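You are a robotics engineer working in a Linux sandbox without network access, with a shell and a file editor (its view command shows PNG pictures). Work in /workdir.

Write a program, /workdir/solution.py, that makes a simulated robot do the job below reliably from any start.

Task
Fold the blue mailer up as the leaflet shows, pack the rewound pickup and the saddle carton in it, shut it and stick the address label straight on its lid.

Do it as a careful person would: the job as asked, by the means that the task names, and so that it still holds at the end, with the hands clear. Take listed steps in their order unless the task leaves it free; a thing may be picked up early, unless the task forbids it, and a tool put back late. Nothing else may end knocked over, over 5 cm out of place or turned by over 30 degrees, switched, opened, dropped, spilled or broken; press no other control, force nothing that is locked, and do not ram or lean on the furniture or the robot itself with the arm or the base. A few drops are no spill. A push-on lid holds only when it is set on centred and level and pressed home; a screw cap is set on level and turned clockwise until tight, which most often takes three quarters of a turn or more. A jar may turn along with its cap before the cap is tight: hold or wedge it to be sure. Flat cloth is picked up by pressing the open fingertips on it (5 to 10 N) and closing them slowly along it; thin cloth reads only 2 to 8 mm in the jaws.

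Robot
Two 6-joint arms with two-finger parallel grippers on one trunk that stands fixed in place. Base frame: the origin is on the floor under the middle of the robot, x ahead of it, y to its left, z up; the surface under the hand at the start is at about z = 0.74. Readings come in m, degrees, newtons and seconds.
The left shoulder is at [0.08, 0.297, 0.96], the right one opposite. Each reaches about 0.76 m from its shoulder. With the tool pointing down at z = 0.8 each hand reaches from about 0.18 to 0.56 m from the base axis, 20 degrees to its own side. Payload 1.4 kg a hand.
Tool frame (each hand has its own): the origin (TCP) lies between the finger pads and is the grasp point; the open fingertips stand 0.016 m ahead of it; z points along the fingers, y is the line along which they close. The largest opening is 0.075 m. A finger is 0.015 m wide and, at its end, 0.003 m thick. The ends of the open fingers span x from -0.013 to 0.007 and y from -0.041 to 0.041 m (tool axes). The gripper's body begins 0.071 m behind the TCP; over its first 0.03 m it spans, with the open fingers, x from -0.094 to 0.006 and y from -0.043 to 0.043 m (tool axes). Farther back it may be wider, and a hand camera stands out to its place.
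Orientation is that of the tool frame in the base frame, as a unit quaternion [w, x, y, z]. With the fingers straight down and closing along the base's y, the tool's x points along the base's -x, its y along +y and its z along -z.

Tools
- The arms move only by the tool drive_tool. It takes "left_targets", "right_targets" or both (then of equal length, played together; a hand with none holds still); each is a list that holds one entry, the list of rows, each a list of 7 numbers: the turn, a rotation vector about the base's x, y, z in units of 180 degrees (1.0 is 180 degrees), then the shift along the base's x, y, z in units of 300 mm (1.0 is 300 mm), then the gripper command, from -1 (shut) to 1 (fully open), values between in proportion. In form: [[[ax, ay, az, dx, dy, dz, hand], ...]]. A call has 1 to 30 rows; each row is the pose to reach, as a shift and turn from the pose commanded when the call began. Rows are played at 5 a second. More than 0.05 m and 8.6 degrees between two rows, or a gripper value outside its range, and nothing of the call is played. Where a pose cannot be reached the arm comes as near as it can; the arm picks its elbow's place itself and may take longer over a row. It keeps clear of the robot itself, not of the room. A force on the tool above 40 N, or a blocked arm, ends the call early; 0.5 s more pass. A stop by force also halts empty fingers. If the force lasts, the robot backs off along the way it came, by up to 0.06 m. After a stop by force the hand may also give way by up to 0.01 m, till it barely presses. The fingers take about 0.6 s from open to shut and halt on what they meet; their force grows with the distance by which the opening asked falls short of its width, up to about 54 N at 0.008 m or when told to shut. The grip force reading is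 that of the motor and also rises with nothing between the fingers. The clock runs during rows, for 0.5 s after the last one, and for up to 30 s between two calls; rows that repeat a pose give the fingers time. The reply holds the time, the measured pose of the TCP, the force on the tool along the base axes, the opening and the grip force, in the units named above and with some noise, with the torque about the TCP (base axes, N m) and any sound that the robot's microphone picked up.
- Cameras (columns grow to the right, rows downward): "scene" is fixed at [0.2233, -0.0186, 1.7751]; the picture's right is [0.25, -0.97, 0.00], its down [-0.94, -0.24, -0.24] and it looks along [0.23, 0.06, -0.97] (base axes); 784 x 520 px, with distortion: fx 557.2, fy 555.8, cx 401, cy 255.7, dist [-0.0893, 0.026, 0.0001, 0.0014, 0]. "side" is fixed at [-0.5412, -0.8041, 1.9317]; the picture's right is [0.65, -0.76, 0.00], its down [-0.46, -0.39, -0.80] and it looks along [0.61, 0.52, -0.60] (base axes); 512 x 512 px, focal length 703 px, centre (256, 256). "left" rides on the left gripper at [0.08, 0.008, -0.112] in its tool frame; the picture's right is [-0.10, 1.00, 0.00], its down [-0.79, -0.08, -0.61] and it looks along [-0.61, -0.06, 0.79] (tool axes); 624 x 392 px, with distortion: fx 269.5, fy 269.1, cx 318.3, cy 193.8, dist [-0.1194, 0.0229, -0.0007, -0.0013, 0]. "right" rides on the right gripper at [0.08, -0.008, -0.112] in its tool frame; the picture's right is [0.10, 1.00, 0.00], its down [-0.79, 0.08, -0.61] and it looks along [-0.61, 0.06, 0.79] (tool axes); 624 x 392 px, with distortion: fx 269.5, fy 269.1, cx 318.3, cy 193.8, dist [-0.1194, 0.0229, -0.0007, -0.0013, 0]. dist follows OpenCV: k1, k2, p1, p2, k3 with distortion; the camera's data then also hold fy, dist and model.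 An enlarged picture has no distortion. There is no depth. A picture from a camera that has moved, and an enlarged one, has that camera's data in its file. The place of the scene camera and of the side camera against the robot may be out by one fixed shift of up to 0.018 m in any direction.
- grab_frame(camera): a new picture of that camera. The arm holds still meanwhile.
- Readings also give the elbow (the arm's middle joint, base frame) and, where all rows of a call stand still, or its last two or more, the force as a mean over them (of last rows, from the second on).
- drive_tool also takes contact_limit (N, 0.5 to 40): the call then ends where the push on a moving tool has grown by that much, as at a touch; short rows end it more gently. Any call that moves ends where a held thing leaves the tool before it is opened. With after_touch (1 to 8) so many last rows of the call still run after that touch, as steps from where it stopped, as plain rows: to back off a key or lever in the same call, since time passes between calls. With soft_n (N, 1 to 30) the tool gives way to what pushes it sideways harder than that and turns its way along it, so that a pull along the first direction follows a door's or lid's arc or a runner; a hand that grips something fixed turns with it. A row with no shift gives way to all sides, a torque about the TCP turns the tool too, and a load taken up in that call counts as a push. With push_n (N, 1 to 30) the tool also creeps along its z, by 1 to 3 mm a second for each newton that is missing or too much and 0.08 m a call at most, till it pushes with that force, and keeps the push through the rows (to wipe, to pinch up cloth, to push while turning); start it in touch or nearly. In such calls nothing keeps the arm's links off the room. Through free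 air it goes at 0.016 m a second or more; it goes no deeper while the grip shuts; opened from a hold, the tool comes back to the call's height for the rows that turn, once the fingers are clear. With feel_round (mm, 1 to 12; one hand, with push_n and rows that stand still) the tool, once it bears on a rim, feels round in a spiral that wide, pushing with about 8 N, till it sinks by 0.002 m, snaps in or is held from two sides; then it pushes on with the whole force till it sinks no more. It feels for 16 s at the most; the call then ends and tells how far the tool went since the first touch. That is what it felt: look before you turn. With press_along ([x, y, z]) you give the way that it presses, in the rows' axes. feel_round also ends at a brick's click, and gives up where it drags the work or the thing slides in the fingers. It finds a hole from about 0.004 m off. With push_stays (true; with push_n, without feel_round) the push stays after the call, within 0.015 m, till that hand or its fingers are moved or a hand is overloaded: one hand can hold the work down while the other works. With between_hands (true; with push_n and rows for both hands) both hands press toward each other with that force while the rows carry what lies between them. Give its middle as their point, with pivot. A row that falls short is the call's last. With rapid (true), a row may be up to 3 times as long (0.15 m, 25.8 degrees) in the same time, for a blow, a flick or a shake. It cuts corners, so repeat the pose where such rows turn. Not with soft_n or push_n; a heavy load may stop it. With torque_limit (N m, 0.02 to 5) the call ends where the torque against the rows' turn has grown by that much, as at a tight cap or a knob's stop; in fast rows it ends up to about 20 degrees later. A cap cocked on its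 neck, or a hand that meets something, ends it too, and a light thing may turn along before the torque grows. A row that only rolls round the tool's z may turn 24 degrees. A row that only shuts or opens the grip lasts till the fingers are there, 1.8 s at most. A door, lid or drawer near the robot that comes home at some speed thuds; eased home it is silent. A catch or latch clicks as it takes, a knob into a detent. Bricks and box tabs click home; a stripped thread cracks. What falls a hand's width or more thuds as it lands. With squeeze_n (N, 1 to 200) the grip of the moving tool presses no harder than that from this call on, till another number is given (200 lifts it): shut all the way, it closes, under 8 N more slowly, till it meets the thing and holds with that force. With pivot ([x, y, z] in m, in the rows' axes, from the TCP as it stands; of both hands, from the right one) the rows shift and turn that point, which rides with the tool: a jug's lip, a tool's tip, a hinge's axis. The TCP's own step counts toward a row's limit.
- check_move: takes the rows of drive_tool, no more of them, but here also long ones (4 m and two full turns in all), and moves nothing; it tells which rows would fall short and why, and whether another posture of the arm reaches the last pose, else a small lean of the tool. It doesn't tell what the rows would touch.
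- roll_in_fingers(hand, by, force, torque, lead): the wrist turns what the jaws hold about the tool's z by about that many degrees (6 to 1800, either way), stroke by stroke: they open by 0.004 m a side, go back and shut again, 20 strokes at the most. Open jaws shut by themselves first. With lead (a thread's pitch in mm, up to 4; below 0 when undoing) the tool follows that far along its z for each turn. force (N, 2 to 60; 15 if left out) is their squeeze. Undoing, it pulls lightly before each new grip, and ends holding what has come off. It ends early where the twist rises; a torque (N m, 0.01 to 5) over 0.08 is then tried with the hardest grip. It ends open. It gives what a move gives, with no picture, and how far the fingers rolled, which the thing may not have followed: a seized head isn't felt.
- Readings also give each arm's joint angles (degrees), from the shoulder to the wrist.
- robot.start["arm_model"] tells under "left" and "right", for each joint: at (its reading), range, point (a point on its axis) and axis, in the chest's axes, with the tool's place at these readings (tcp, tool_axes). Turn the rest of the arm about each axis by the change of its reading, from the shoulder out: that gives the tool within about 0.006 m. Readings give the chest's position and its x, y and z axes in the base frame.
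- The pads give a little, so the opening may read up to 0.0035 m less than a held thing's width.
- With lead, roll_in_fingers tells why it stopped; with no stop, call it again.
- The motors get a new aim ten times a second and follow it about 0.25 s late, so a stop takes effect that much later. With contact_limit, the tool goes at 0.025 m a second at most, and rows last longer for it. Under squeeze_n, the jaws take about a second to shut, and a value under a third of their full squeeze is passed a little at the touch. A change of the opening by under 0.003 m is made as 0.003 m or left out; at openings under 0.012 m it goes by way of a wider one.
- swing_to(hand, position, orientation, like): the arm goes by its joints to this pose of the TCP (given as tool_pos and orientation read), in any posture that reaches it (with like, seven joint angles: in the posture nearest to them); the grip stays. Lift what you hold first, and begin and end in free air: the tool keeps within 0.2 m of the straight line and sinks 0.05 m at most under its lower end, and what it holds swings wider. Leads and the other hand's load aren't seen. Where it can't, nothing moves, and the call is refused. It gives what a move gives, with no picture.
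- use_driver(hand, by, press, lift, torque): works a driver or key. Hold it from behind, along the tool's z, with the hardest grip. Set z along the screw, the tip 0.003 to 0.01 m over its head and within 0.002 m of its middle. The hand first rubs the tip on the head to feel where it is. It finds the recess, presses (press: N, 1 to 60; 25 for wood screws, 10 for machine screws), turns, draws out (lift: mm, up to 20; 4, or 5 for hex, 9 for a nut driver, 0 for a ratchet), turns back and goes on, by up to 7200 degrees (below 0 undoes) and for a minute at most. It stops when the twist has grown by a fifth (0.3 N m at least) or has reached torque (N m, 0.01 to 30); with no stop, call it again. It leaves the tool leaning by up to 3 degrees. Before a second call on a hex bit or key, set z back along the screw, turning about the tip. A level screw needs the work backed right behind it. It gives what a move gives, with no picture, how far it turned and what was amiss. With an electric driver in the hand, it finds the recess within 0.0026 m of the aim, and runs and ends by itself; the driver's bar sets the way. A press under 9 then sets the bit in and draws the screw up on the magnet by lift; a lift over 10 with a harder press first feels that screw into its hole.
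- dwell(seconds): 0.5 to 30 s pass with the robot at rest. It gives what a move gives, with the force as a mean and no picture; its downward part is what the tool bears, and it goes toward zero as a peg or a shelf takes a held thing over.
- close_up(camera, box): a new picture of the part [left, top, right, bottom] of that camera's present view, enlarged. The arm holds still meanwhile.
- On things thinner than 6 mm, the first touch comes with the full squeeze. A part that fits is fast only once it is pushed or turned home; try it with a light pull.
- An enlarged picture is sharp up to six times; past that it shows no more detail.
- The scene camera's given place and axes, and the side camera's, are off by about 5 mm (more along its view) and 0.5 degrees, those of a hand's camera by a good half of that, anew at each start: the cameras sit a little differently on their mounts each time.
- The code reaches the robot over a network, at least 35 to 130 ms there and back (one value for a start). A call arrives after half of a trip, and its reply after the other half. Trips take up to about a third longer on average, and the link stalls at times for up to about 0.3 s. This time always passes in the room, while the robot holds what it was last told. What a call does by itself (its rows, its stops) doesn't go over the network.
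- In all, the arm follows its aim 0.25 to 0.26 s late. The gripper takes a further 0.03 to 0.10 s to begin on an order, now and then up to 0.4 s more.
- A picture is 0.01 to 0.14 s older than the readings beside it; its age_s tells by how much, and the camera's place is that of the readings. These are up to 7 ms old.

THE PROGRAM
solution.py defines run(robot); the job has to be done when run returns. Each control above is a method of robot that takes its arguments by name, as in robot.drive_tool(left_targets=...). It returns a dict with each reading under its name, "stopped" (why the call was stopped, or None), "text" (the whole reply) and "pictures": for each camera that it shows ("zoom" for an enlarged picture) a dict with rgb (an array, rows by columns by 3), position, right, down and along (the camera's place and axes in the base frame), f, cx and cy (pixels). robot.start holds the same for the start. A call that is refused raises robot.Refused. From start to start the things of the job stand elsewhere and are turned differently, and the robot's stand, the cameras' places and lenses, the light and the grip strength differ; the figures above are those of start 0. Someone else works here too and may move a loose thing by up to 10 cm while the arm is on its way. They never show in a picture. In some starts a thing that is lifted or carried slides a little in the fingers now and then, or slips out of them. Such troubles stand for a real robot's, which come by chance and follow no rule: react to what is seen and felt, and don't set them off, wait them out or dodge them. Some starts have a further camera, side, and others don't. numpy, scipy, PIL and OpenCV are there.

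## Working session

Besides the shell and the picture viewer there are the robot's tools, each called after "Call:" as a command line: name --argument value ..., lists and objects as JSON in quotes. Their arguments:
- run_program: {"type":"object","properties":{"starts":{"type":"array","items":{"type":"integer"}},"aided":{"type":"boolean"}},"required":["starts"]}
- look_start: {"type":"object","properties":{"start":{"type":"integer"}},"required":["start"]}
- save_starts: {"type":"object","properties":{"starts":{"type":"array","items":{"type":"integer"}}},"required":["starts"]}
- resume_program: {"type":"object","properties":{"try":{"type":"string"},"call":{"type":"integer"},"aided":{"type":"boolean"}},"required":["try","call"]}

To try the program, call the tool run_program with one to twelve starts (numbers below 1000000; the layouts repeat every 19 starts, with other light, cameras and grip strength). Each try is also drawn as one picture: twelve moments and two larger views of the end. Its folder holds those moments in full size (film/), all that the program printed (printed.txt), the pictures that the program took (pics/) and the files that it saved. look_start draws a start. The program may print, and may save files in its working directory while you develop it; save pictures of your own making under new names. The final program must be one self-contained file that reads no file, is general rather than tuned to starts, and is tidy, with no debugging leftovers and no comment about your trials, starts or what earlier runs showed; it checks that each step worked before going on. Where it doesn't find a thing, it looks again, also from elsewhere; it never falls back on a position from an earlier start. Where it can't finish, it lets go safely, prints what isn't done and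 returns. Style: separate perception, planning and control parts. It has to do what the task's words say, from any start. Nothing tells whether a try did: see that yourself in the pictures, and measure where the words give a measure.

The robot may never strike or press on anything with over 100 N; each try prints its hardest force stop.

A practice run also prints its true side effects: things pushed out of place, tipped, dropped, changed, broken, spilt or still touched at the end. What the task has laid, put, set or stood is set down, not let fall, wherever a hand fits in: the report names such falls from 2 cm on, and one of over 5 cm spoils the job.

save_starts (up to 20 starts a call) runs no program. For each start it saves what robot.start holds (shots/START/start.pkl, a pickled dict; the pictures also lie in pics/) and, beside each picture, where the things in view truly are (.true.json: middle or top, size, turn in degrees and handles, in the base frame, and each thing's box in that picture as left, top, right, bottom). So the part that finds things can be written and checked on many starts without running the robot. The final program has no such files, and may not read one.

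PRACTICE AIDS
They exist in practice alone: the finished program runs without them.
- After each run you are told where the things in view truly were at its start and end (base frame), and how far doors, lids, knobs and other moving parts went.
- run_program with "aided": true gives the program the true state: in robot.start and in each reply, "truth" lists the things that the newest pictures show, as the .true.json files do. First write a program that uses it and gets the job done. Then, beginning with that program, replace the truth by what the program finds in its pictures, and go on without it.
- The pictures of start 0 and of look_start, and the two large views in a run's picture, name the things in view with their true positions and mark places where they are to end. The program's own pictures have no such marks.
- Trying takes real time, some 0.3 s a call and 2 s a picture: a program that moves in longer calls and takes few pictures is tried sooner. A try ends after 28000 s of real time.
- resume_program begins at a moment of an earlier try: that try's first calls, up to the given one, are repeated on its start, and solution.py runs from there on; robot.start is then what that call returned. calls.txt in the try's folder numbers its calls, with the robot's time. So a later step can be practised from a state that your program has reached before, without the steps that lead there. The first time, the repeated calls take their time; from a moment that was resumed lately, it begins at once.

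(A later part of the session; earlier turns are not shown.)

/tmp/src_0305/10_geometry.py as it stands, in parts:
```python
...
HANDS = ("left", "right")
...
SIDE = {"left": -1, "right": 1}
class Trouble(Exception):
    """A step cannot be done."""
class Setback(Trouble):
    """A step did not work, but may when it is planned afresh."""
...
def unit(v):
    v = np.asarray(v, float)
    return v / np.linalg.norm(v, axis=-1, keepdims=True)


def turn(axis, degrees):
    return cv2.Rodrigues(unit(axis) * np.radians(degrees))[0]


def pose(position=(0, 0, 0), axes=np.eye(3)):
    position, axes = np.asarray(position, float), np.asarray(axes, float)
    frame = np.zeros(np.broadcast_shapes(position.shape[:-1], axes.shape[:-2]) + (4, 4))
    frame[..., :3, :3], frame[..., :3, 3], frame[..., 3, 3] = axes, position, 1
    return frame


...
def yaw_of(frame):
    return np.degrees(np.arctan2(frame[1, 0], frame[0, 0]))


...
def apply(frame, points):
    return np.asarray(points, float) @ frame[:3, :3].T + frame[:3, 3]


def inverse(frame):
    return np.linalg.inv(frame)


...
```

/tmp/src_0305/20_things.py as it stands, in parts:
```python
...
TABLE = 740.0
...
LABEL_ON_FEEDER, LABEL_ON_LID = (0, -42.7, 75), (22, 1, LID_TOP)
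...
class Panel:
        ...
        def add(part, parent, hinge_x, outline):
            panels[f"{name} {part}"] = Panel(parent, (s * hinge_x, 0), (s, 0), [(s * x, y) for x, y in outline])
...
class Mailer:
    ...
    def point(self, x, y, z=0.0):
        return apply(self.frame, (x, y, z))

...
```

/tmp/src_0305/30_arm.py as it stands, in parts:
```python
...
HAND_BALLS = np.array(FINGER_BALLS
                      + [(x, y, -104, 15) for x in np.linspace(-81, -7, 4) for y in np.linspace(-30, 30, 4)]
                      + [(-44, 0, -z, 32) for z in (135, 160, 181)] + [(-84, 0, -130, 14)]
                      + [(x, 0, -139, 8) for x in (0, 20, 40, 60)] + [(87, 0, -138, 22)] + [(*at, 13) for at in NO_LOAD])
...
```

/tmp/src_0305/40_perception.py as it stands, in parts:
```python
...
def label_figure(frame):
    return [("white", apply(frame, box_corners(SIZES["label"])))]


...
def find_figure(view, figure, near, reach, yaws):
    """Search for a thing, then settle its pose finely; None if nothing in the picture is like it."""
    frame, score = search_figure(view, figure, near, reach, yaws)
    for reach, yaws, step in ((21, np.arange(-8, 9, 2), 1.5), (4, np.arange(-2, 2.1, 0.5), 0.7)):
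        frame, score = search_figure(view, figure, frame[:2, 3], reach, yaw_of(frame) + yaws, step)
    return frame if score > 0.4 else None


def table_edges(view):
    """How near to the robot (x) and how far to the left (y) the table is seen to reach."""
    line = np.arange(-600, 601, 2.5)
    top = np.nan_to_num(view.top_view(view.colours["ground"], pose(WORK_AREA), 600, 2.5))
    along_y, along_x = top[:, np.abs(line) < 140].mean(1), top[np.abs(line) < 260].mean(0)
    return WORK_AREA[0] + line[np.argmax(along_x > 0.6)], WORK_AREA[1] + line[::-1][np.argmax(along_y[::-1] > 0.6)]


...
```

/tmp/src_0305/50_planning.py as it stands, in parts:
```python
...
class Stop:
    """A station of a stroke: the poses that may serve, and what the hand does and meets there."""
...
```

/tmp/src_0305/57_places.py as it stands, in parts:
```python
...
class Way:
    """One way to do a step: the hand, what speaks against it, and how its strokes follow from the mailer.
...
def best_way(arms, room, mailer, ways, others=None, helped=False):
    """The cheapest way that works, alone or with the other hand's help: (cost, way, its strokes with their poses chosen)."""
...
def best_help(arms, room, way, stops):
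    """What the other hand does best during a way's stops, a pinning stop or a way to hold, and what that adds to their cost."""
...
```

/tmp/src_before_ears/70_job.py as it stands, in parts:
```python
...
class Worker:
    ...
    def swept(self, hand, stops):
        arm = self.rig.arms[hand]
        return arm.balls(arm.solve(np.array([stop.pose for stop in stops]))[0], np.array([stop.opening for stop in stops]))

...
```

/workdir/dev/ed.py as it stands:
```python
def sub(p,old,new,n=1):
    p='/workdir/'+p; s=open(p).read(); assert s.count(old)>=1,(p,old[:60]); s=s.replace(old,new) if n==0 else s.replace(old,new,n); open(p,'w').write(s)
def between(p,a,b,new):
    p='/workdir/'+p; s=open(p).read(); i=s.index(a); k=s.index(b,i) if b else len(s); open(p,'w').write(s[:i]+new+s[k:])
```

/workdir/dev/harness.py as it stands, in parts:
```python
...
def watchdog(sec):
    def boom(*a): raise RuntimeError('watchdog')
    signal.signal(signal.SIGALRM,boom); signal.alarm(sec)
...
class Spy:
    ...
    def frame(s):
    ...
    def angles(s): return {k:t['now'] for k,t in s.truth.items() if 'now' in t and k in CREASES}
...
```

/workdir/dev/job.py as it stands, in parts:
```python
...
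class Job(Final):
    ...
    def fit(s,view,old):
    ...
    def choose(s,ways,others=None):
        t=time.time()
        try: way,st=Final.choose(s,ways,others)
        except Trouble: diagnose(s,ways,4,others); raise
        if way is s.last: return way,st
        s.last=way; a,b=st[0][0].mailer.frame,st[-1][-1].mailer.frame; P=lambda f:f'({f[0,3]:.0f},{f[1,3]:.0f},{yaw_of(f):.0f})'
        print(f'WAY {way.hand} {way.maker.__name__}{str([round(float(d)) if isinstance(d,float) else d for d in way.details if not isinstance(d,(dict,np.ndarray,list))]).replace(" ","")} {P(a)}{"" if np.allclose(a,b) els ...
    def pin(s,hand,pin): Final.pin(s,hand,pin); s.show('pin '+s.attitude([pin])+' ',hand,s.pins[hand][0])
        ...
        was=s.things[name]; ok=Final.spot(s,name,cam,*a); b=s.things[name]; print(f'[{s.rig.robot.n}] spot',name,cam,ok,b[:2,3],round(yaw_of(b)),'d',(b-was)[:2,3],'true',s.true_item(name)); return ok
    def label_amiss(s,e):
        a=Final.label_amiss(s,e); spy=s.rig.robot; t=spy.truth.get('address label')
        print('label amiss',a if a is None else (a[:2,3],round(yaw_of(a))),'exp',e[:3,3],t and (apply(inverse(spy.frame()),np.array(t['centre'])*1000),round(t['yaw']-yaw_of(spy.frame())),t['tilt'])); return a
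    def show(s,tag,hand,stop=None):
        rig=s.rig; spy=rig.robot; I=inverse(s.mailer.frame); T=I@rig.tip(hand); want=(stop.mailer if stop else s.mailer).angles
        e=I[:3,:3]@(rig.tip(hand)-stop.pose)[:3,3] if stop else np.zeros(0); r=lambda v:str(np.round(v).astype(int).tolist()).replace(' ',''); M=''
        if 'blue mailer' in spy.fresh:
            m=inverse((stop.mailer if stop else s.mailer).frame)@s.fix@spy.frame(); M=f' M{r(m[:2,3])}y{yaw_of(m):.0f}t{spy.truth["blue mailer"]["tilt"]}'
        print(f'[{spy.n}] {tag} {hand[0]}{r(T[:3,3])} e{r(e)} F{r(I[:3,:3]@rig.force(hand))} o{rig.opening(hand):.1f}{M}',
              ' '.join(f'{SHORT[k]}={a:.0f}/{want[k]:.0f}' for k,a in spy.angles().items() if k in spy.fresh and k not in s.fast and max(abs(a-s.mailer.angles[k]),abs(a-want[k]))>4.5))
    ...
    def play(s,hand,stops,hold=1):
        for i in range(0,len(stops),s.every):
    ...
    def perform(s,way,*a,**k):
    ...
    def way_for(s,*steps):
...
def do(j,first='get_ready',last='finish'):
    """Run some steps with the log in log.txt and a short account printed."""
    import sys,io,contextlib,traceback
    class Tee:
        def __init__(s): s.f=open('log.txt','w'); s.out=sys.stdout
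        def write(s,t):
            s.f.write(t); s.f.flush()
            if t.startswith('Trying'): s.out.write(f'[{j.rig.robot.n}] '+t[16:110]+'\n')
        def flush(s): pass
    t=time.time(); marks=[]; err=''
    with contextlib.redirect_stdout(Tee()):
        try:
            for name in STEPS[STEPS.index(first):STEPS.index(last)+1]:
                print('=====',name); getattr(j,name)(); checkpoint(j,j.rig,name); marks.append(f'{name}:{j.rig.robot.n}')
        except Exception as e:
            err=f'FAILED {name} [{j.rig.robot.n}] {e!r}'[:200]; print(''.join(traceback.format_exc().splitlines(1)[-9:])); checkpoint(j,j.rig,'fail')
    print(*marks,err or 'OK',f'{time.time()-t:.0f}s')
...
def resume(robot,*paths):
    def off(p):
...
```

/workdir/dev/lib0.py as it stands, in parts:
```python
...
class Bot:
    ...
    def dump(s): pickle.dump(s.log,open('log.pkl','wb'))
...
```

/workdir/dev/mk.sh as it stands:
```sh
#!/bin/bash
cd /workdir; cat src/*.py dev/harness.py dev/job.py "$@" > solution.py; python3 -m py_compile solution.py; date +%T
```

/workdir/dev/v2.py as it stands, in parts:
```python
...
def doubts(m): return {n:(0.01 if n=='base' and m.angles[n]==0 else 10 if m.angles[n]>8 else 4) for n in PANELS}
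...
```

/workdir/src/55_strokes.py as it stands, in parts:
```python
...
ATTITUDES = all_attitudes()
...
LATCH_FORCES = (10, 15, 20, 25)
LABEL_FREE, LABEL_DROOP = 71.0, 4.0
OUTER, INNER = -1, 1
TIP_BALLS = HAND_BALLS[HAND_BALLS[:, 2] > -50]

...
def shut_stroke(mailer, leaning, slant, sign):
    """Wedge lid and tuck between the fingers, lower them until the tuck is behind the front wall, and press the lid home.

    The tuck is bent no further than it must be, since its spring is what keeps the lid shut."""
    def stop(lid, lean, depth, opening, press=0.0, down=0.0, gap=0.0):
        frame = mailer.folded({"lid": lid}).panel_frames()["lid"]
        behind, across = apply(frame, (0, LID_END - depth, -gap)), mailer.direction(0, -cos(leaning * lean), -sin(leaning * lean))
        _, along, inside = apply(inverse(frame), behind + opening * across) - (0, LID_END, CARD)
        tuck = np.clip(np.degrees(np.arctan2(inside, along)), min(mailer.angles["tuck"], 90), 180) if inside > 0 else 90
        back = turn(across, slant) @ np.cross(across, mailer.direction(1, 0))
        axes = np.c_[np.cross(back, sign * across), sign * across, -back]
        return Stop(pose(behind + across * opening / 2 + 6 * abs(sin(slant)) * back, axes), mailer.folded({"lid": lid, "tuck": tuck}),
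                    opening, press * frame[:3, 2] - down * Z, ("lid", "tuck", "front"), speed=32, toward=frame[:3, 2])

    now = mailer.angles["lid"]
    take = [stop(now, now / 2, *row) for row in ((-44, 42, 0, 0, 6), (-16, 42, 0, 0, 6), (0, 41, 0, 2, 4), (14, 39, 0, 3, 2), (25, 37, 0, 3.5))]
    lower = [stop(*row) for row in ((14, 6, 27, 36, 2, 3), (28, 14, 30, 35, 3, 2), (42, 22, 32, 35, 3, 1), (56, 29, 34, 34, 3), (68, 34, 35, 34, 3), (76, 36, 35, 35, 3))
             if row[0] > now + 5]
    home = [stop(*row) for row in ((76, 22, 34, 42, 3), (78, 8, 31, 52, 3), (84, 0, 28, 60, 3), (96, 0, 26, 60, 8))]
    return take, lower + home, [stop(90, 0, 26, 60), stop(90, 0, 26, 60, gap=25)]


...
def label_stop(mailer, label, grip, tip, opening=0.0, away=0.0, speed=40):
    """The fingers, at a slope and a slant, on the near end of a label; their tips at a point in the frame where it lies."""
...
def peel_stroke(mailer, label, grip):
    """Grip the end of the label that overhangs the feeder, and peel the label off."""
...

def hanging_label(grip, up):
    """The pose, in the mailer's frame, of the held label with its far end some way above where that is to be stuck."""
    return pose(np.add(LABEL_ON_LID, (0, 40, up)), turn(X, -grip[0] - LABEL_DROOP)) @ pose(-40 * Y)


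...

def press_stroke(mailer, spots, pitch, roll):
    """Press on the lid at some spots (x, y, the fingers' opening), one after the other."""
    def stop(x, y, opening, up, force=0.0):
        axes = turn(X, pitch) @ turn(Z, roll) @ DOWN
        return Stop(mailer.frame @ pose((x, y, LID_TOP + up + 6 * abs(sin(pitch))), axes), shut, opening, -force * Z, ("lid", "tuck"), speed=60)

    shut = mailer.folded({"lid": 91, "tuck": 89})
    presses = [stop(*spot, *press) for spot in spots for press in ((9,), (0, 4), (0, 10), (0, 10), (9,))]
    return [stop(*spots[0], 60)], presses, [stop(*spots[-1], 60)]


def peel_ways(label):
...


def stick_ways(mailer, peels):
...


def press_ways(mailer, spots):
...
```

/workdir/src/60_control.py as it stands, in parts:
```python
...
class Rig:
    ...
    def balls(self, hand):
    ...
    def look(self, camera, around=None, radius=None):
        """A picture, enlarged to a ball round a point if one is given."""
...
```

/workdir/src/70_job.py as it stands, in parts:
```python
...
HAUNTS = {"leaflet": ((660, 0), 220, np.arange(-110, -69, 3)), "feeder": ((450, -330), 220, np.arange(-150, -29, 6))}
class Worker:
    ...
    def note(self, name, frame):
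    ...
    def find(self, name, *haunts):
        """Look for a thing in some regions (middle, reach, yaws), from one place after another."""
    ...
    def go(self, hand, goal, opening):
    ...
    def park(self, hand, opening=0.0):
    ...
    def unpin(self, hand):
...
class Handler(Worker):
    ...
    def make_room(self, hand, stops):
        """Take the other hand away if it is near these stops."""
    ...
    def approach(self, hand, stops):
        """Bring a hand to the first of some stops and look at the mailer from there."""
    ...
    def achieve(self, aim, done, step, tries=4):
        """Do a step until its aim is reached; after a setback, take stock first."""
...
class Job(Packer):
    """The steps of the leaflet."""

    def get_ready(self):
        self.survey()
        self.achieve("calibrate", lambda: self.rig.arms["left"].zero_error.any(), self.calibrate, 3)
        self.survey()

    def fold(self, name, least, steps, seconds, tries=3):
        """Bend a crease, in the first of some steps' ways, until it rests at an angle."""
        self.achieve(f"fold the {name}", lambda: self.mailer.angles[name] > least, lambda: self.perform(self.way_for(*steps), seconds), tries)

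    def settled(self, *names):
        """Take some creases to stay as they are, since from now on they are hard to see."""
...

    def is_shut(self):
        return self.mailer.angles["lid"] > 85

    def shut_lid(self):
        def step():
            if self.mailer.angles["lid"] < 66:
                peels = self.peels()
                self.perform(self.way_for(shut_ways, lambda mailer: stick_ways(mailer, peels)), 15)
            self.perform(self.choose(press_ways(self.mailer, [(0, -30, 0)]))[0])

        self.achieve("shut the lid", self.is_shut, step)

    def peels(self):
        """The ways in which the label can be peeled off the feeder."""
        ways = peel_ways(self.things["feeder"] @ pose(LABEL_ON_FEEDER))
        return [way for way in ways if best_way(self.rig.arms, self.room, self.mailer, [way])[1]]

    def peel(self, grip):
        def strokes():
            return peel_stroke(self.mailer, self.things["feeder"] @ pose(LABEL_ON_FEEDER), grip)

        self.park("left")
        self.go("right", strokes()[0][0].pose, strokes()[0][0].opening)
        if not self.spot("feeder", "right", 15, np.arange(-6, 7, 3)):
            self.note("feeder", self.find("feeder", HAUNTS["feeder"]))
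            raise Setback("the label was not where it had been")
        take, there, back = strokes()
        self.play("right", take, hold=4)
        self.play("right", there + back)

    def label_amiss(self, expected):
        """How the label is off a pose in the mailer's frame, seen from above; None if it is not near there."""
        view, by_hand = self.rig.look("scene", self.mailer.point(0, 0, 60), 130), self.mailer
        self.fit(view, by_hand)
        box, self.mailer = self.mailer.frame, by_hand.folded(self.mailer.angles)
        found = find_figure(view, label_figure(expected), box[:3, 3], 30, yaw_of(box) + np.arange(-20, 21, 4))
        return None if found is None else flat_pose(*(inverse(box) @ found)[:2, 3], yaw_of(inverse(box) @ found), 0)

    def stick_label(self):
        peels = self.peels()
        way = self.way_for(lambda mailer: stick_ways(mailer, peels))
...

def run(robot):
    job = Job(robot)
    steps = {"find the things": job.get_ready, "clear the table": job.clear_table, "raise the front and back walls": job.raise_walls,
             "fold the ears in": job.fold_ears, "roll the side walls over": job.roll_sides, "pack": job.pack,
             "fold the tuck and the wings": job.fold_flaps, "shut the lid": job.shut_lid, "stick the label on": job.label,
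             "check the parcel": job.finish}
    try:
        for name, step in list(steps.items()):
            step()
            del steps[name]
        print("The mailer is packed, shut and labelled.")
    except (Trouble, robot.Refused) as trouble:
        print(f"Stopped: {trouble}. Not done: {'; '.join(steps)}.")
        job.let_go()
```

View /tmp/v.png

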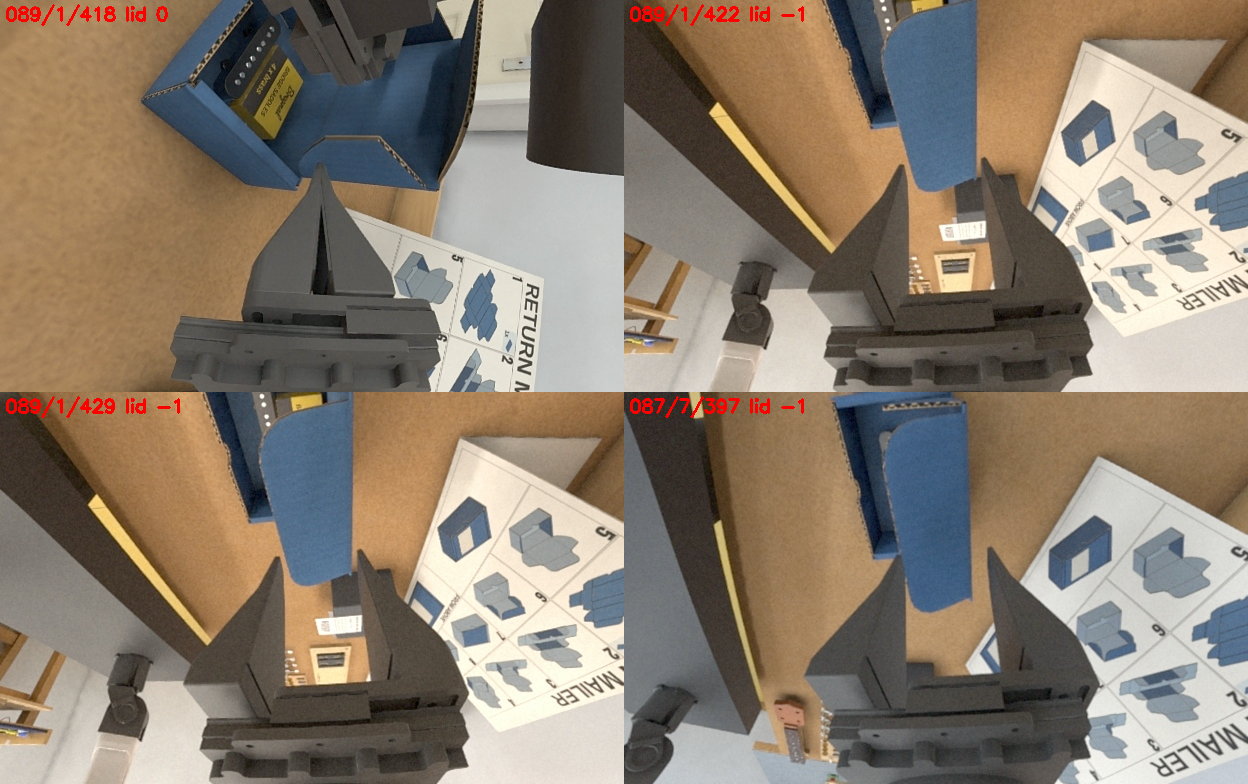

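```bash
cd /workdir && cp -r src /tmp/src_0350 && cat > /tmp/ed1.py <<'EOF'
import sys; sys.path.insert(0,'dev')
from ed import *
S='src/55_strokes.py'; J='src/70_job.py'; P='src/40_perception.py'
sub(S,"((-44, 42, 0, 0, 6), (-16, 42, 0, 0, 6), (0, 41, 0, 2, 4), (14, 39, 0, 3, 2), (25, 37, 0, 3.5))","((-44, 48, 0, 0, 11), (-16, 48, 0, 0, 11), (4, 47, 0, 2, 10), (14, 42, 0, 3, 5), (25, 37, 0, 3.5))")
sub(S,"TIP_BALLS = HAND_BALLS","CAMERA, SIGHT = np.array([80.0, 0, -128]), unit((-0.28, 0, 0.96))\nTIP_BALLS = HAND_BALLS")
between(S,"def hanging_label(","def press_stroke(",'''def hanging_label(slope, up):
    """The pose, in the mailer's frame, of the label at a slope with its far end some way above where that is to be stuck."""
    return pose(np.add(LABEL_ON_LID, (0, 40, up)), turn(X, -slope)) @ pose(-40 * Y)


def stick_stroke(mailer, grip, amiss=np.eye(4)):
    """Set the far end of the held label on the lid, lower the rest about it, and draw the fingers out.

    Amiss is how the label is off its expected place in the fingers."""
    def stop(slope, *more, up=0.0):
        chord, label = LABEL_FREE * (1 - 0.1 * np.radians(hanging - slope) ** 2), hanging_label(slope, up)
        flat = mailer.frame @ label @ inverse(label @ amiss) @ pose(LABEL_ON_LID)
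        return label_stop(mailer, flat, grip, (0, 40, up) - chord * turn(X, -slope) @ Y, *more)

    hanging = grip[0] + LABEL_DROOP
    there = [stop(slope) for slope in np.linspace(hanging, 12, 5)]
    return [stop(hanging, up=LABEL_HOVER), stop(hanging, up=6)], there, [stop(12, 8, away) for away in (0, 14, 28, 50)]


def look_stroke(mailer, target, side):
    """The hand's camera looks at a point of the mailer, at best from a given side."""
    axes, askew = mailer.frame[:3, :3] @ ATTITUDES, np.degrees(np.arccos(-ATTITUDES @ SIGHT @ unit(side)))
    return [Stop(pose(mailer.point(*target) - axes @ (CAMERA + 245 * SIGHT), axes), mailer, cost=askew ** 2 / 100)], [], []


''')
sub(S,"LABEL_FREE, LABEL_DROOP = 71.0, 4.0","LABEL_FREE, LABEL_DROOP, LABEL_HOVER = 71.0, 4.0, 30.0")
sub(P,'''def table_edges(view):''','''def read_label(view, expected):
    """How the label is off an expected pose, within its plane; None if it is not near there."""
    level = copy.copy(view)
    level.colours, level.frame = view.colours, pose(TABLE * Z) @ inverse(expected) @ view.frame
    found = find_figure(level, label_figure(np.eye(4)), (0, 0), 9, np.arange(-12, 13, 4))
    return None if found is None else pose(-TABLE * Z) @ found


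def table_edges(view):''')
between(J,"    def is_shut(self):","def run(robot):",'''    def is_shut(self):
        return self.mailer.angles["lid"] > 85

    def look_with(self, ways, others=None):
        """Take a picture from the best of some outlooks and fit the mailer to it; gives the picture."""
        way, ((stop,), _, _) = self.choose(ways, others)
        if others is None:
            self.make_room(way.hand, [stop])
        self.go(way.hand, stop.pose, 0)
        view = self.rig.look(way.hand)
        self.fit(view, self.mailer)
        return view

    def inspect_lid(self):
        """Look along the lid's hinge, since a lid that is ajar stands out from there; gives the picture."""
        self.fast.pop("lid", None)
        self.doubts["lid"] = 12.0
        view = self.look_with([Way(hand, hand == "right", look_stroke, (0, 0, 40), (SIDE[hand], 0, 1)) for hand in HANDS])
        if self.is_shut():
            self.settled("lid")
        return view

    def shut_lid(self):
        def step():
            if self.mailer.angles["lid"] < 66 and not self.labelled:
                peels = self.peels()
                way = self.way_for(shut_ways, lambda mailer: stick_ways(mailer, peels))
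                self.perform(way, 15, lambda *_: self.fast.update(tuck=90))
            else:
                self.perform(self.choose(press_ways(self.mailer, [(0, -30, 0)]))[0])
            self.inspect_lid()

        self.achieve("shut the lid", lambda: "lid" in self.fast, step)

    def label_on_feeder(self):
        return self.things["feeder"] @ pose(LABEL_ON_FEEDER)

    def peels(self):
        """The ways in which the label can be peeled off the feeder."""
        return [way for way in peel_ways(self.label_on_feeder()) if best_way(self.rig.arms, self.room, self.mailer, [way])[1]]

    def peel(self, grip):
        above = peel_stroke(self.mailer, self.label_on_feeder(), grip)[0][0]
        self.park("left")
        self.go("right", above.pose, above.opening)
        amiss = read_label(self.rig.look("right"), self.label_on_feeder())
        if amiss is None:
            self.note("feeder", self.find("feeder", HAUNTS["feeder"]))
            raise Setback("the label was not where it had been")
        self.note("feeder", self.label_on_feeder() @ amiss @ inverse(pose(LABEL_ON_FEEDER)))
        take, there, back = peel_stroke(self.mailer, self.label_on_feeder(), grip)
        self.play("right", take, hold=4)
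        self.play("right", there + back)
        if read_label(self.rig.look("right"), self.label_on_feeder()) is not None:
            raise Setback("the label did not come off the feeder")

    def label_in_hand(self, way):
        """How the label is off its expected place in the right hand's fingers, as the left hand's camera sees it."""
        as_right_has_it, hanging = self.mailer, hanging_label(way.details[0][0] + LABEL_DROOP, LABEL_HOVER)
        others = swept(self.rig.arms["right"], sum(way.strokes(self.mailer), []))
        view = self.look_with([Way("left", 0, look_stroke, (10, 10, 100), hanging[:3, 2] + Z / 2)], others)
        amiss, self.mailer = read_label(view, self.mailer.frame @ hanging), as_right_has_it
        return np.eye(4) if amiss is None else amiss

    def stick_label(self):
        peels = self.peels()
        way = self.way_for(lambda mailer: stick_ways(mailer, peels))
        self.peel(*way.details)
        self.approach("right", way.strokes(self.mailer)[0])
        self.play("right", way.strokes(self.mailer)[0][:1])
        take, there, back = self.choose([Way("right", 0, stick_stroke, *way.details, self.label_in_hand(way))])[1]
        self.play("right", take + there)
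        self.labelled, self.pins["right"] = True, there[-1:] + back
        self.pin("left", best_help(self.rig.arms, self.room, way, there[-1:] + back)[1])
        self.unpin("right")

    def label(self):
        self.achieve("stick the label on", lambda: self.labelled, self.stick_label)
        rows = [(LABEL_ON_LID[0], y, opening) for opening in (0, 38) for y in np.linspace(35, -33, 6)]
        self.perform(self.choose(press_ways(self.mailer, rows))[0])

    def finish(self):
        """See that the lid stays shut and that the label is on it, and take the hands clear."""
        amiss = read_label(self.inspect_lid(), self.mailer.frame @ pose(LABEL_ON_LID))
        self.shut_lid()
        for hand in HANDS:
            self.park(hand)
        if amiss is None or abs(yaw_of(amiss)) > 6:
            raise Trouble("the label is not straight on the lid")


''')
sub(J,'''    """The steps of the leaflet."""
''','''    """The steps of the leaflet."""

    labelled = False
''')
D='dev/job.py'
between(D,"    def label_amiss(s,e):","    def show(s,tag","")
open(D,'a').write('''
_read_label=read_label; SPY=[]
def read_label(view,e):
    a=_read_label(view,e)
    if SPY:
        j=SPY[0]; spy=j.rig.robot; t=spy.truth.get('address label'); os.makedirs('labels',exist_ok=True)
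        pickle.dump((dict(frame=view.frame,given=view.given,focal=view.focal,centre=view.centre,dist=view.dist,hand=view.hand,jpg=cv2.imencode('.jpg',view.rgb,[1,97])[1],balls=[j.rig.balls(h)[0] for h in HANDS],e=e,t=t,M=j.mailer.frame)),open(f'labels/{spy.n:03d}.pkl','wb'))
        print(f'[{spy.n}] label amiss',a if a is None else (a[:2,3],round(yaw_of(a),1)),'exp',(inverse(j.mailer.frame)@e)[:3,3],'true',t and (apply(inverse(spy.frame()),np.array(t['centre'])*1000),round(t['yaw']-yaw_of(spy.frame()),1),t['tilt']))
    return a
''')
sub(D,"    t=time.time(); marks=[]; err=''","    t=time.time(); marks=[]; err=''; SPY[:]=[j]")
EOF
cat dev/ed.py; python3 /tmp/ed1.py && cat > dev/r.py <<'EOF'
def run(robot):
    watchdog(1500); j=resume(robot,'089_start1/ck_fold_flaps.pkl','087_start7/ck_fold_flaps.pkl'); j.loud=1
    do(j,'shut_lid')
EOF
dev/mk.sh dev/r.py; tail -3 runs/089_start1/calls.txt | cut -c1-150; cat runs/089_start1/printed.txt | head -20
```

```text
def sub(p,old,new,n=1):
    p='/workdir/'+p; s=open(p).read(); assert s.count(old)>=1,(p,old[:60]); s=s.replace(old,new) if n==0 else s.replace(old,new,n); open(p,'w').write(s)
def between(p,a,b,new):
    p='/workdir/'+p; s=open(p).read(); i=s.index(a); k=s.index(b,i) if b else len(s); open(p,'w').write(s[:i]+new+s[k:])
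03:47:09
524 1368.7 s drive_tool
525 1368.8 s grab_frame
526 1369.0 s close_up
from 084_start1/ck_pack.pkl
fold_flaps:418 OK 162s
[424] shut the lid: the fingers missed the card.
FAILED shut_lid [464] Trouble('could not shut the lid') 60s
[498] shut the lid: the fingers missed the card.
[506] shut the lid: the fingers missed the card.
[514] shut the lid: the fingers missed the card.
[522] shut the lid: the fingers missed the card.
label:490 FAILED finish [526] Trouble('could not shut the lid') 110s
```

Call:
resume_program --try "089_start1" --call 418 --aided true

```text
start 1: the program ran to its end; ended at 1152 s after 22 calls; force stops 0; side effects: none; picture: runs/090_start1/film.png
truly, at the start (base frame, m): blue mailer middle [0.305, -0.059, 0.741], turned -92.0 degrees; rewound pickup middle [0.241, 0.216, 0.748], turned -56.0 degrees; blue mailer inside top [0.309, -0.059, 0.743], turned -92.0 degrees; saddle carton middle [0.501, 0.115, 0.748], turned 38.0 degrees; address label middle [0.454, -0.279, 0.815], turned -86.0 degrees; blue mailer right back ear middle [0.38, -0.164, 0.741], turned to 0.0 degrees (shut 90.0, open 0.0); blue mailer left inner wall middle [0.312, 0.117, 0.741], turned to -0.0 degrees (shut 90.0, open 0.0); blue mailer left wall top middle [0.311, 0.086, 0.741], turned to -0.0 degrees (shut 90.0, open 0.0); blue mailer left outer wall middle [0.309, 0.053, 0.741], turned to -0.0 degrees (shut 90.0, open 0.0); blue mailer right outer wall middle [0.3, -0.171, 0.741], turned to -0.0 degrees (shut 90.0, open 0.0); blue mailer right wall top middle [0.299, -0.204, 0.741], turned to -0.0 degrees (shut 90.0, open 0.0); blue mailer right inner wall middle [0.298, -0.235, 0.741], turned to -0.0 degrees (shut 90.0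, open 0.0); blue mailer left front ear middle [0.23, 0.046, 0.741], turned to -0.0 degrees (shut 90.0, open 0.0); blue mailer left back ear middle [0.388, 0.04, 0.741], turned to 0.0 degrees (shut 90.0, open 0.0); blue mailer right lid wing middle [0.461, -0.158, 0.741], turned to 0.0 degrees (shut 90.0, open 0.0); blue mailer back wall middle [0.385, -0.062, 0.741], turned to -0.0 degrees (shut 90.0, open 0.0)
truly, at the end (base frame, m): blue mailer middle [0.393, 0.04, 0.741], turned -86.0 degrees; rewound pickup middle [0.381, 0.042, 0.751], turned 94.0 degrees; blue mailer inside top [0.397, 0.04, 0.743], turned -86.0 degrees; saddle carton middle [0.415, 0.036, 0.751], turned -86.0 degrees; address label middle [0.454, -0.279, 0.815], turned -86.0 degrees; blue mailer lid middle [0.393, 0.04, 0.797], turned to 91.5 degrees (shut 90.0, open 0.0); blue mailer front wall middle [0.341, 0.036, 0.77], turned to 89.3 degrees (shut 90.0, open 0.0); blue mailer tuck flap middle [0.344, 0.037, 0.769], turned to 88.1 degrees (shut 90.0, open 0.0); blue mailer left wall top middle [0.388, 0.12, 0.8], turned to 79.4 degrees (shut 90.0, open 0.0); blue mailer left front ear middle [0.358, 0.118, 0.769], turned to 89.5 degrees (shut 90.0, open 0.0); blue mailer left lid wing middle [0.389, 0.112, 0.776], turned to 89.0 degrees (shut 90.0, open 0.0); blue mailer left inner wall middle [0.388, 0.116, 0.773], turned to 99.8 degrees (shut 90.0, open 0.0); blue mailer right wall top middle [0.398, -0.04, 0.8], turned to 80.3 degrees (shut 90.0, open 0.0); blue mailer left outer wall middle [0.387, 0.123, 0.771], turned to 89.6 degrees (shut 90.0, open 0.0); blue mailer right lid wing middle [0.399, -0.032, 0.776], turned to 89.0 degrees (shut 90.0, open 0.0); blue mailer right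 inner wall middle [0.398, -0.036, 0.772], turned to 98.9 degrees (shut 90.0, open 0.0)
truly, parts that move: blue mailer right back ear turns from 90 (shut) to 0 (open) degrees: 0 at the start, 0 to 89.5 on the way, 89.4 at the end; blue mailer left inner wall turns from 90 (shut) to 0 (open) degrees: -0 at the start, -0 to 99.8 on the way, 99.8 at the end; blue mailer left wall top turns from 90 (shut) to 0 (open) degrees: -0 at the start, -0 to 79.6 on the way, 79.4 at the end; blue mailer left outer wall turns from 90 (shut) to 0 (open) degrees: -0 at the start, -0 to 89.6 on the way, 89.6 at the end; blue mailer right outer wall turns from 90 (shut) to 0 (open) degrees: -0 at the start, -0 to 89.6 on the way, 89.6 at the end; blue mailer right wall top turns from 90 (shut) to 0 (open) degrees: -0 at the start, -0 to 80.3 on the way, 80.3 at the end; blue mailer right inner wall turns from 90 (shut) to 0 (open) degrees: -0 at the start, -0 to 99.1 on the way, 98.9 at the end; blue mailer left front ear turns from 90 (shut) to 0 (open) degrees: -0 at the start, -0 to 89.5 on the way, 89.5 at the end
from 089_start1/ck_fold_flaps.pkl
FAILED shut_lid [440] IndexError('list index out of range') 32s
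```

Call:
resume_program --try "087_start7" --call 393 --aided true

```text
start 7: the program ran to its end; ended at 1066 s after 23 calls; force stops 0; side effects: none; picture: runs/091_start7/film.png
truly, at the start (base frame, m): blue mailer middle [0.234, -0.015, 0.741], turned -70.0 degrees; rewound pickup middle [0.356, 0.325, 0.748], turned 11.0 degrees; blue mailer inside top [0.237, -0.014, 0.743], turned -70.0 degrees; saddle carton middle [0.481, 0.313, 0.748], turned -137.0 degrees; address label middle [0.423, -0.294, 0.815], turned -74.0 degrees; blue mailer right outer wall middle [0.272, -0.121, 0.741], turned to -0.0 degrees (shut 90.0, open 0.0); blue mailer right back ear middle [0.343, -0.085, 0.741], turned to 0.0 degrees (shut 90.0, open 0.0); blue mailer back wall middle [0.31, 0.012, 0.741], turned to -0.0 degrees (shut 90.0, open 0.0); blue mailer right wall top middle [0.283, -0.152, 0.741], turned to -0.0 degrees (shut 90.0, open 0.0); blue mailer right front ear middle [0.194, -0.139, 0.741], turned to -0.0 degrees (shut 90.0, open 0.0); blue mailer front wall middle [0.158, -0.043, 0.741], turned to 0.0 degrees (shut 90.0, open 0.0); blue mailer right inner wall middle [0.294, -0.181, 0.741], turned to -0.0 degrees (shut 90.0, open 0.0); blue mailer left back ear middle [0.273, 0.108, 0.741], turned to 0.0 degrees (shut 90.0, open 0.0); blue mailer left lid wing middle [0.352, 0.127, 0.741], turned to 0.0 degrees (shut 90.0, open 0.0); blue mailer right lid wing middle [0.416, -0.048, 0.741], turned to 0.0 degrees (shut 90.0, open 0.0); blue mailer lid middle [0.384, 0.039, 0.741], turned to -0.0 degrees (shut 90.0, open 0.0)
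truly, at the end (base frame, m): blue mailer middle [0.377, 0.138, 0.741], turned -68.0 degrees; rewound pickup middle [0.362, 0.134, 0.751], turned -65.0 degrees; saddle carton middle [0.398, 0.145, 0.751], turned 111.0 degrees; address label middle [0.423, -0.294, 0.815], turned -74.0 degrees; blue mailer lid middle [0.377, 0.138, 0.797], turned to 91.4 degrees (shut 90.0, open 0.0); blue mailer front wall middle [0.329, 0.119, 0.77], turned to 89.2 degrees (shut 90.0, open 0.0); blue mailer tuck flap middle [0.331, 0.12, 0.769], turned to 88.1 degrees (shut 90.0, open 0.0); blue mailer left wall top middle [0.347, 0.213, 0.8], turned to 79.1 degrees (shut 90.0, open 0.0); blue mailer left front ear middle [0.32, 0.202, 0.769], turned to 89.5 degrees (shut 90.0, open 0.0); blue mailer left lid wing middle [0.351, 0.206, 0.776], turned to 89.0 degrees (shut 90.0, open 0.0); blue mailer right wall top middle [0.406, 0.063, 0.8], turned to 80.3 degrees (shut 90.0, open 0.0); blue mailer left inner wall middle [0.349, 0.209, 0.773], turned to 100.0 degrees (shut 90.0, open 0.0); blue mailer right lid wing middle [0.405, 0.071, 0.776], turned to 89.0 degrees (shut 90.0, open 0.0); blue mailer left outer wall middle [0.346, 0.216, 0.771], turned to 89.6 degrees (shut 90.0, open 0.0); blue mailer right inner wall middle [0.405, 0.067, 0.772], turned to 98.9 degrees (shut 90.0, open 0.0); blue mailer back wall middle [0.424, 0.157, 0.771], turned to 91.2 degrees (shut 90.0, open 0.0)
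truly, parts that move: blue mailer right outer wall turns from 90 (shut) to 0 (open) degrees: -0 at the start, -0 to 89.6 on the way, 89.6 at the end; blue mailer right back ear turns from 90 (shut) to 0 (open) degrees: 0 at the start, 0 to 89.5 on the way, 89.4 at the end; blue mailer back wall turns from 90 (shut) to 0 (open) degrees: -0 at the start, -0 to 91.3 on the way, 91.2 at the end; blue mailer right wall top turns from 90 (shut) to 0 (open) degrees: -0 at the start, -0 to 80.3 on the way, 80.3 at the end; blue mailer right front ear turns from 90 (shut) to 0 (open) degrees: -0 at the start, -0 to -0 on the way, -0 at the end; blue mailer front wall turns from 90 (shut) to 0 (open) degrees: 0 at the start, 0 to 91.2 on the way, 89.2 at the end; blue mailer right inner wall turns from 90 (shut) to 0 (open) degrees: -0 at the start, -0 to 99 on the way, 98.9 at the end; blue mailer left back ear turns from 90 (shut) to 0 (open) degrees: 0 at the start, 0 to 89.5 on the way, 89.5 at the end
from 087_start7/ck_fold_flaps.pkl
FAILED shut_lid [416] IndexError('list index out of range') 32s
```

```bash
cd /workdir && cat runs/090_start1/log.txt | cut -c1-150 | head -20; sed -i 's/a,b=st\[0\]\[0\].mailer.frame,st\[-1\]\[-1\].mailer.frame/a,b=st[0][0].mailer.frame,sum(st,[])[-1].mailer.frame/' dev/job.py && cat > dev/r.py <<'EOF'
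def run(robot):
    watchdog(1500); j=resume(robot,'090_start1/ck_fail.pkl','091_start7/ck_fail.pkl'); j.inspect_lid()
    do(j,'shut_lid')
EOF
dev/mk.sh dev/r.py; tail -1 runs/090_start1/calls.txt runs/091_start7/calls.txt
```

```text
===== shut_lid
cost 1.8
WAY left shut_stroke[1,15,-1] (404,33,-89) 15@-180c180 26@-126c174 39@-115c171 15@-180c180
[424] seen l d[-1,4,2]y0 
[425] 5/5 l[-1,27,132] e[-1,-5,-4] F[0,1,2] o36.9 M[0,-2]y-0t0 
[426] push 4.0N l[-1,12,125] e[-1,-3,-4] F[5,8,2] o34.3 M[0,-3]y-0t0 lid=12/14
[427] push 3.9N l[-2,0,118] e[-1,-1,0] F[-2,-1,3] o35.4 M[0,-4]y1t0 lid=22/28
[428] push 3.2N l[-2,-13,108] e[-1,-1,3] F[2,2,4] o35.2 M[0,-4]y1t0 lid=35/42
  !![429] stopped in row 2 (left hand): the held thing left the tool; the commanded pose is now the measured one ['stopped in row 2 (left hand): the h
[430] push 2.6N l[-1,-26,89] e[0,-6,0] F[-3,-2,6] o33.8 M[1,-4]y1t0 lid=54/56
[431] push 2.3N l[-2,-30,74] e[-1,-5,-1] F[-1,-2,4] o33.6 M[1,-2]y1t0 lid=69/68
[432] push 1.9N l[-1,-31,66] e[0,-3,0] F[0,0,5] o33.6 M[1,-1]y1t0 lid=76/76
[433] push 1.8N l[-1,-33,69] e[0,0,0] F[-4,-4,3] o40.6 M[1,0]y1t0 lid=75/76
[434] push 1.8N l[1,-39,72] e[2,4,1] F[0,0,2] o53.1 M[1,-1]y1t0 lid=75/78
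[435] push 2.1N l[0,-45,69] e[1,6,1] F[-3,-5,3] o60.4 M[1,-4]y2t0 lid=81/84
[436] push 7.6N l[0,-45,58] e[1,8,5] F[1,0,12] o60.1 M[1,-4]y2t0 lid=92/96
[437] push 8.5N l[0,-45,58] e[1,8,5] F[-2,-4,12] o60.1 M[1,-4]y2t0 lid=92/96
[439] 2/2 l[-3,-56,80] e[-3,-2,-6] F[0,0,-1] o60.3 M[1,-4]y2t0 
[440] seen l d[3,-6,0]y2 lid=92
CK 440 440
03:54:18tail: option used in invalid context -- 1
```

Call:
resume_program --try "090_start1" --call 440 --aided true

```text
start 1: the program ran to its end; ended at 1248 s after 34 calls; force stops 0; side effects: none; picture: runs/092_start1/film.png
truly, at the start (base frame, m): blue mailer middle [0.305, -0.059, 0.741], turned -92.0 degrees; rewound pickup middle [0.241, 0.216, 0.748], turned -56.0 degrees; blue mailer inside top [0.309, -0.059, 0.743], turned -92.0 degrees; saddle carton middle [0.501, 0.115, 0.748], turned 38.0 degrees; address label middle [0.454, -0.279, 0.815], turned -86.0 degrees; blue mailer right back ear middle [0.38, -0.164, 0.741], turned to 0.0 degrees (shut 90.0, open 0.0); blue mailer left inner wall middle [0.312, 0.117, 0.741], turned to -0.0 degrees (shut 90.0, open 0.0); blue mailer left wall top middle [0.311, 0.086, 0.741], turned to -0.0 degrees (shut 90.0, open 0.0); blue mailer left outer wall middle [0.309, 0.053, 0.741], turned to -0.0 degrees (shut 90.0, open 0.0); blue mailer right outer wall middle [0.3, -0.171, 0.741], turned to -0.0 degrees (shut 90.0, open 0.0); blue mailer right wall top middle [0.299, -0.204, 0.741], turned to -0.0 degrees (shut 90.0, open 0.0); blue mailer right inner wall middle [0.298, -0.235, 0.741], turned to -0.0 degrees (shut 90.0, open 0.0); blue mailer left front ear middle [0.23, 0.046, 0.741], turned to -0.0 degrees (shut 90.0, open 0.0); blue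 mailer left back ear middle [0.388, 0.04, 0.741], turned to 0.0 degrees (shut 90.0, open 0.0); blue mailer right lid wing middle [0.461, -0.158, 0.741], turned to 0.0 degrees (shut 90.0, open 0.0); blue mailer back wall middle [0.385, -0.062, 0.741], turned to -0.0 degrees (shut 90.0, open 0.0)
truly, at the end (base frame, m): blue mailer middle [0.393, 0.04, 0.741], turned -86.0 degrees; rewound pickup middle [0.381, 0.042, 0.751], turned 94.0 degrees; blue mailer inside top [0.397, 0.04, 0.743], turned -86.0 degrees; saddle carton middle [0.416, 0.036, 0.751], turned -86.0 degrees; address label middle [0.394, 0.02, 0.799], turned -86.0 degrees; machine head middle [0.309, -0.541, 0.763], turned -86.0 degrees; machine head middle [0.309, -0.595, 0.763], turned -96.0 degrees; label feeder middle [0.497, -0.276, 0.777], turned -86.0 degrees; machine head middle [0.309, -0.645, 0.763], turned -87.0 degrees; machine head middle [0.309, -0.699, 0.763], turned -93.0 degrees; blue mailer left wall top middle [0.388, 0.12, 0.8], turned to 79.1 degrees (shut 90.0, open 0.0); blue mailer left outer wall middle [0.388, 0.123, 0.771], turned to 89.6 degrees (shut 90.0, open 0.0); blue mailer left inner wall middle [0.388, 0.116, 0.773], turned to 100.0 degrees (shut 90.0, open 0.0); blue mailer left lid wing middle [0.39, 0.112, 0.776], turned to 89.0 degrees (shut 90.0, open 0.0); ukulele neck middle [0.21, -0.752, 0.767], turned -90.0 degrees; bush washer middle [0.333, -0.775, 0.757], turned -90.0 degrees
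truly, parts that move: blue mailer right back ear turns from 90 (shut) to 0 (open) degrees: 0 at the start, 0 to 89.4 on the way, 89.4 at the end; blue mailer left inner wall turns from 90 (shut) to 0 (open) degrees: -0 at the start, -0 to 100 on the way, 100 at the end; blue mailer left wall top turns from 90 (shut) to 0 (open) degrees: -0 at the start, -0 to 79.4 on the way, 79.1 at the end; blue mailer left outer wall turns from 90 (shut) to 0 (open) degrees: -0 at the start, -0 to 89.6 on the way, 89.6 at the end; blue mailer right outer wall turns from 90 (shut) to 0 (open) degrees: -0 at the start, -0 to 89.6 on the way, 89.6 at the end; blue mailer right wall top turns from 90 (shut) to 0 (open) degrees: -0 at the start, -0 to 80.5 on the way, 80.5 at the end; blue mailer right inner wall turns from 90 (shut) to 0 (open) degrees: -0 at the start, -0 to 98.9 on the way, 98.7 at the end; blue mailer left front ear turns from 90 (shut) to 0 (open) degrees: -0 at the start, -0 to 89.5 on the way, 89.5 at the end
from 090_start1/ck_fail.pkl
WAY left look_stroke[(0,0,40),(-1,0,1)] (403,30,-88) 60@180c-0
[443] seen l d[0,0,-1]y-0 lid=89
shut_lid:443 label:471 finish:474 OK 55s
```

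Call:
resume_program --try "091_start7" --call 416 --aided true

```text
start 7: the program ran to its end; ended at 1153 s after 33 calls; force stops 0; side effects: none; picture: runs/093_start7/film.png
truly, at the start (base frame, m): blue mailer middle [0.234, -0.015, 0.741], turned -70.0 degrees; rewound pickup middle [0.356, 0.325, 0.748], turned 11.0 degrees; blue mailer inside top [0.237, -0.014, 0.743], turned -70.0 degrees; saddle carton middle [0.481, 0.313, 0.748], turned -137.0 degrees; address label middle [0.423, -0.294, 0.815], turned -74.0 degrees; blue mailer right outer wall middle [0.272, -0.121, 0.741], turned to -0.0 degrees (shut 90.0, open 0.0); blue mailer right back ear middle [0.343, -0.085, 0.741], turned to 0.0 degrees (shut 90.0, open 0.0); blue mailer back wall middle [0.31, 0.012, 0.741], turned to -0.0 degrees (shut 90.0, open 0.0); blue mailer right wall top middle [0.283, -0.152, 0.741], turned to -0.0 degrees (shut 90.0, open 0.0); blue mailer right front ear middle [0.194, -0.139, 0.741], turned to -0.0 degrees (shut 90.0, open 0.0); blue mailer front wall middle [0.158, -0.043, 0.741], turned to 0.0 degrees (shut 90.0, open 0.0); blue mailer right inner wall middle [0.294, -0.181, 0.741], turned to -0.0 degrees (shut 90.0, open 0.0); blue mailer left back ear middle [0.273, 0.108, 0.741], turned to 0.0 degrees (shut 90.0, open 0.0); blue mailer left lid wing middle [0.352, 0.127, 0.741], turned to 0.0 degrees (shut 90.0, open 0.0); blue mailer right lid wing middle [0.416, -0.048, 0.741], turned to 0.0 degrees (shut 90.0, open 0.0); blue mailer lid middle [0.384, 0.039, 0.741], turned to -0.0 degrees (shut 90.0, open 0.0)
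truly, at the end (base frame, m): blue mailer middle [0.377, 0.138, 0.741], turned -68.0 degrees; rewound pickup middle [0.362, 0.134, 0.751], turned -65.0 degrees; saddle carton middle [0.398, 0.145, 0.751], turned 111.0 degrees; address label middle [0.384, 0.12, 0.799], turned -69.0 degrees; machine head middle [0.31, -0.441, 0.763], turned -86.0 degrees; machine head middle [0.309, -0.495, 0.763], turned -96.0 degrees; machine head middle [0.31, -0.545, 0.763], turned -87.0 degrees; blue mailer left wall top middle [0.347, 0.213, 0.8], turned to 79.0 degrees (shut 90.0, open 0.0); machine head middle [0.31, -0.598, 0.763], turned -93.0 degrees; label feeder middle [0.464, -0.282, 0.777], turned -74.0 degrees; blue mailer left outer wall middle [0.346, 0.216, 0.771], turned to 89.6 degrees (shut 90.0, open 0.0); blue mailer left inner wall middle [0.349, 0.209, 0.773], turned to 100.2 degrees (shut 90.0, open 0.0); blue mailer left lid wing middle [0.351, 0.206, 0.776], turned to 89.0 degrees (shut 90.0, open 0.0); ukulele neck middle [0.21, -0.652, 0.767], turned -90.0 degrees; bush washer middle [0.333, -0.675, 0.757], turned -90.0 degrees; bush nut middle [0.295, -0.675, 0.752], turned -90.0 degrees
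truly, parts that move: blue mailer right outer wall turns from 90 (shut) to 0 (open) degrees: -0 at the start, -0 to 89.6 on the way, 89.6 at the end; blue mailer right back ear turns from 90 (shut) to 0 (open) degrees: 0 at the start, 0 to 89.4 on the way, 89.4 at the end; blue mailer back wall turns from 90 (shut) to 0 (open) degrees: -0 at the start, -0 to 91.3 on the way, 91.2 at the end; blue mailer right wall top turns from 90 (shut) to 0 (open) degrees: -0 at the start, -0 to 80.4 on the way, 80.4 at the end; blue mailer right front ear turns from 90 (shut) to 0 (open) degrees: -0 at the start, -0 to 89.5 on the way, 89.4 at the end; blue mailer front wall turns from 90 (shut) to 0 (open) degrees: 0 at the start, 0 to 89.4 on the way, 89.2 at the end; blue mailer right inner wall turns from 90 (shut) to 0 (open) degrees: -0 at the start, -0 to 98.9 on the way, 98.7 at the end; blue mailer left back ear turns from 90 (shut) to 0 (open) degrees: 0 at the start, 0 to 89.5 on the way, 89.5 at the end
from 091_start7/ck_fail.pkl
WAY left look_stroke[(0,0,40),(-1,0,1)] (376,132,-70) 60@180c-0
[419] seen l d[-1,0,-1]y0 lid=90
shut_lid:419 label:446 finish:449 OK 52s
```

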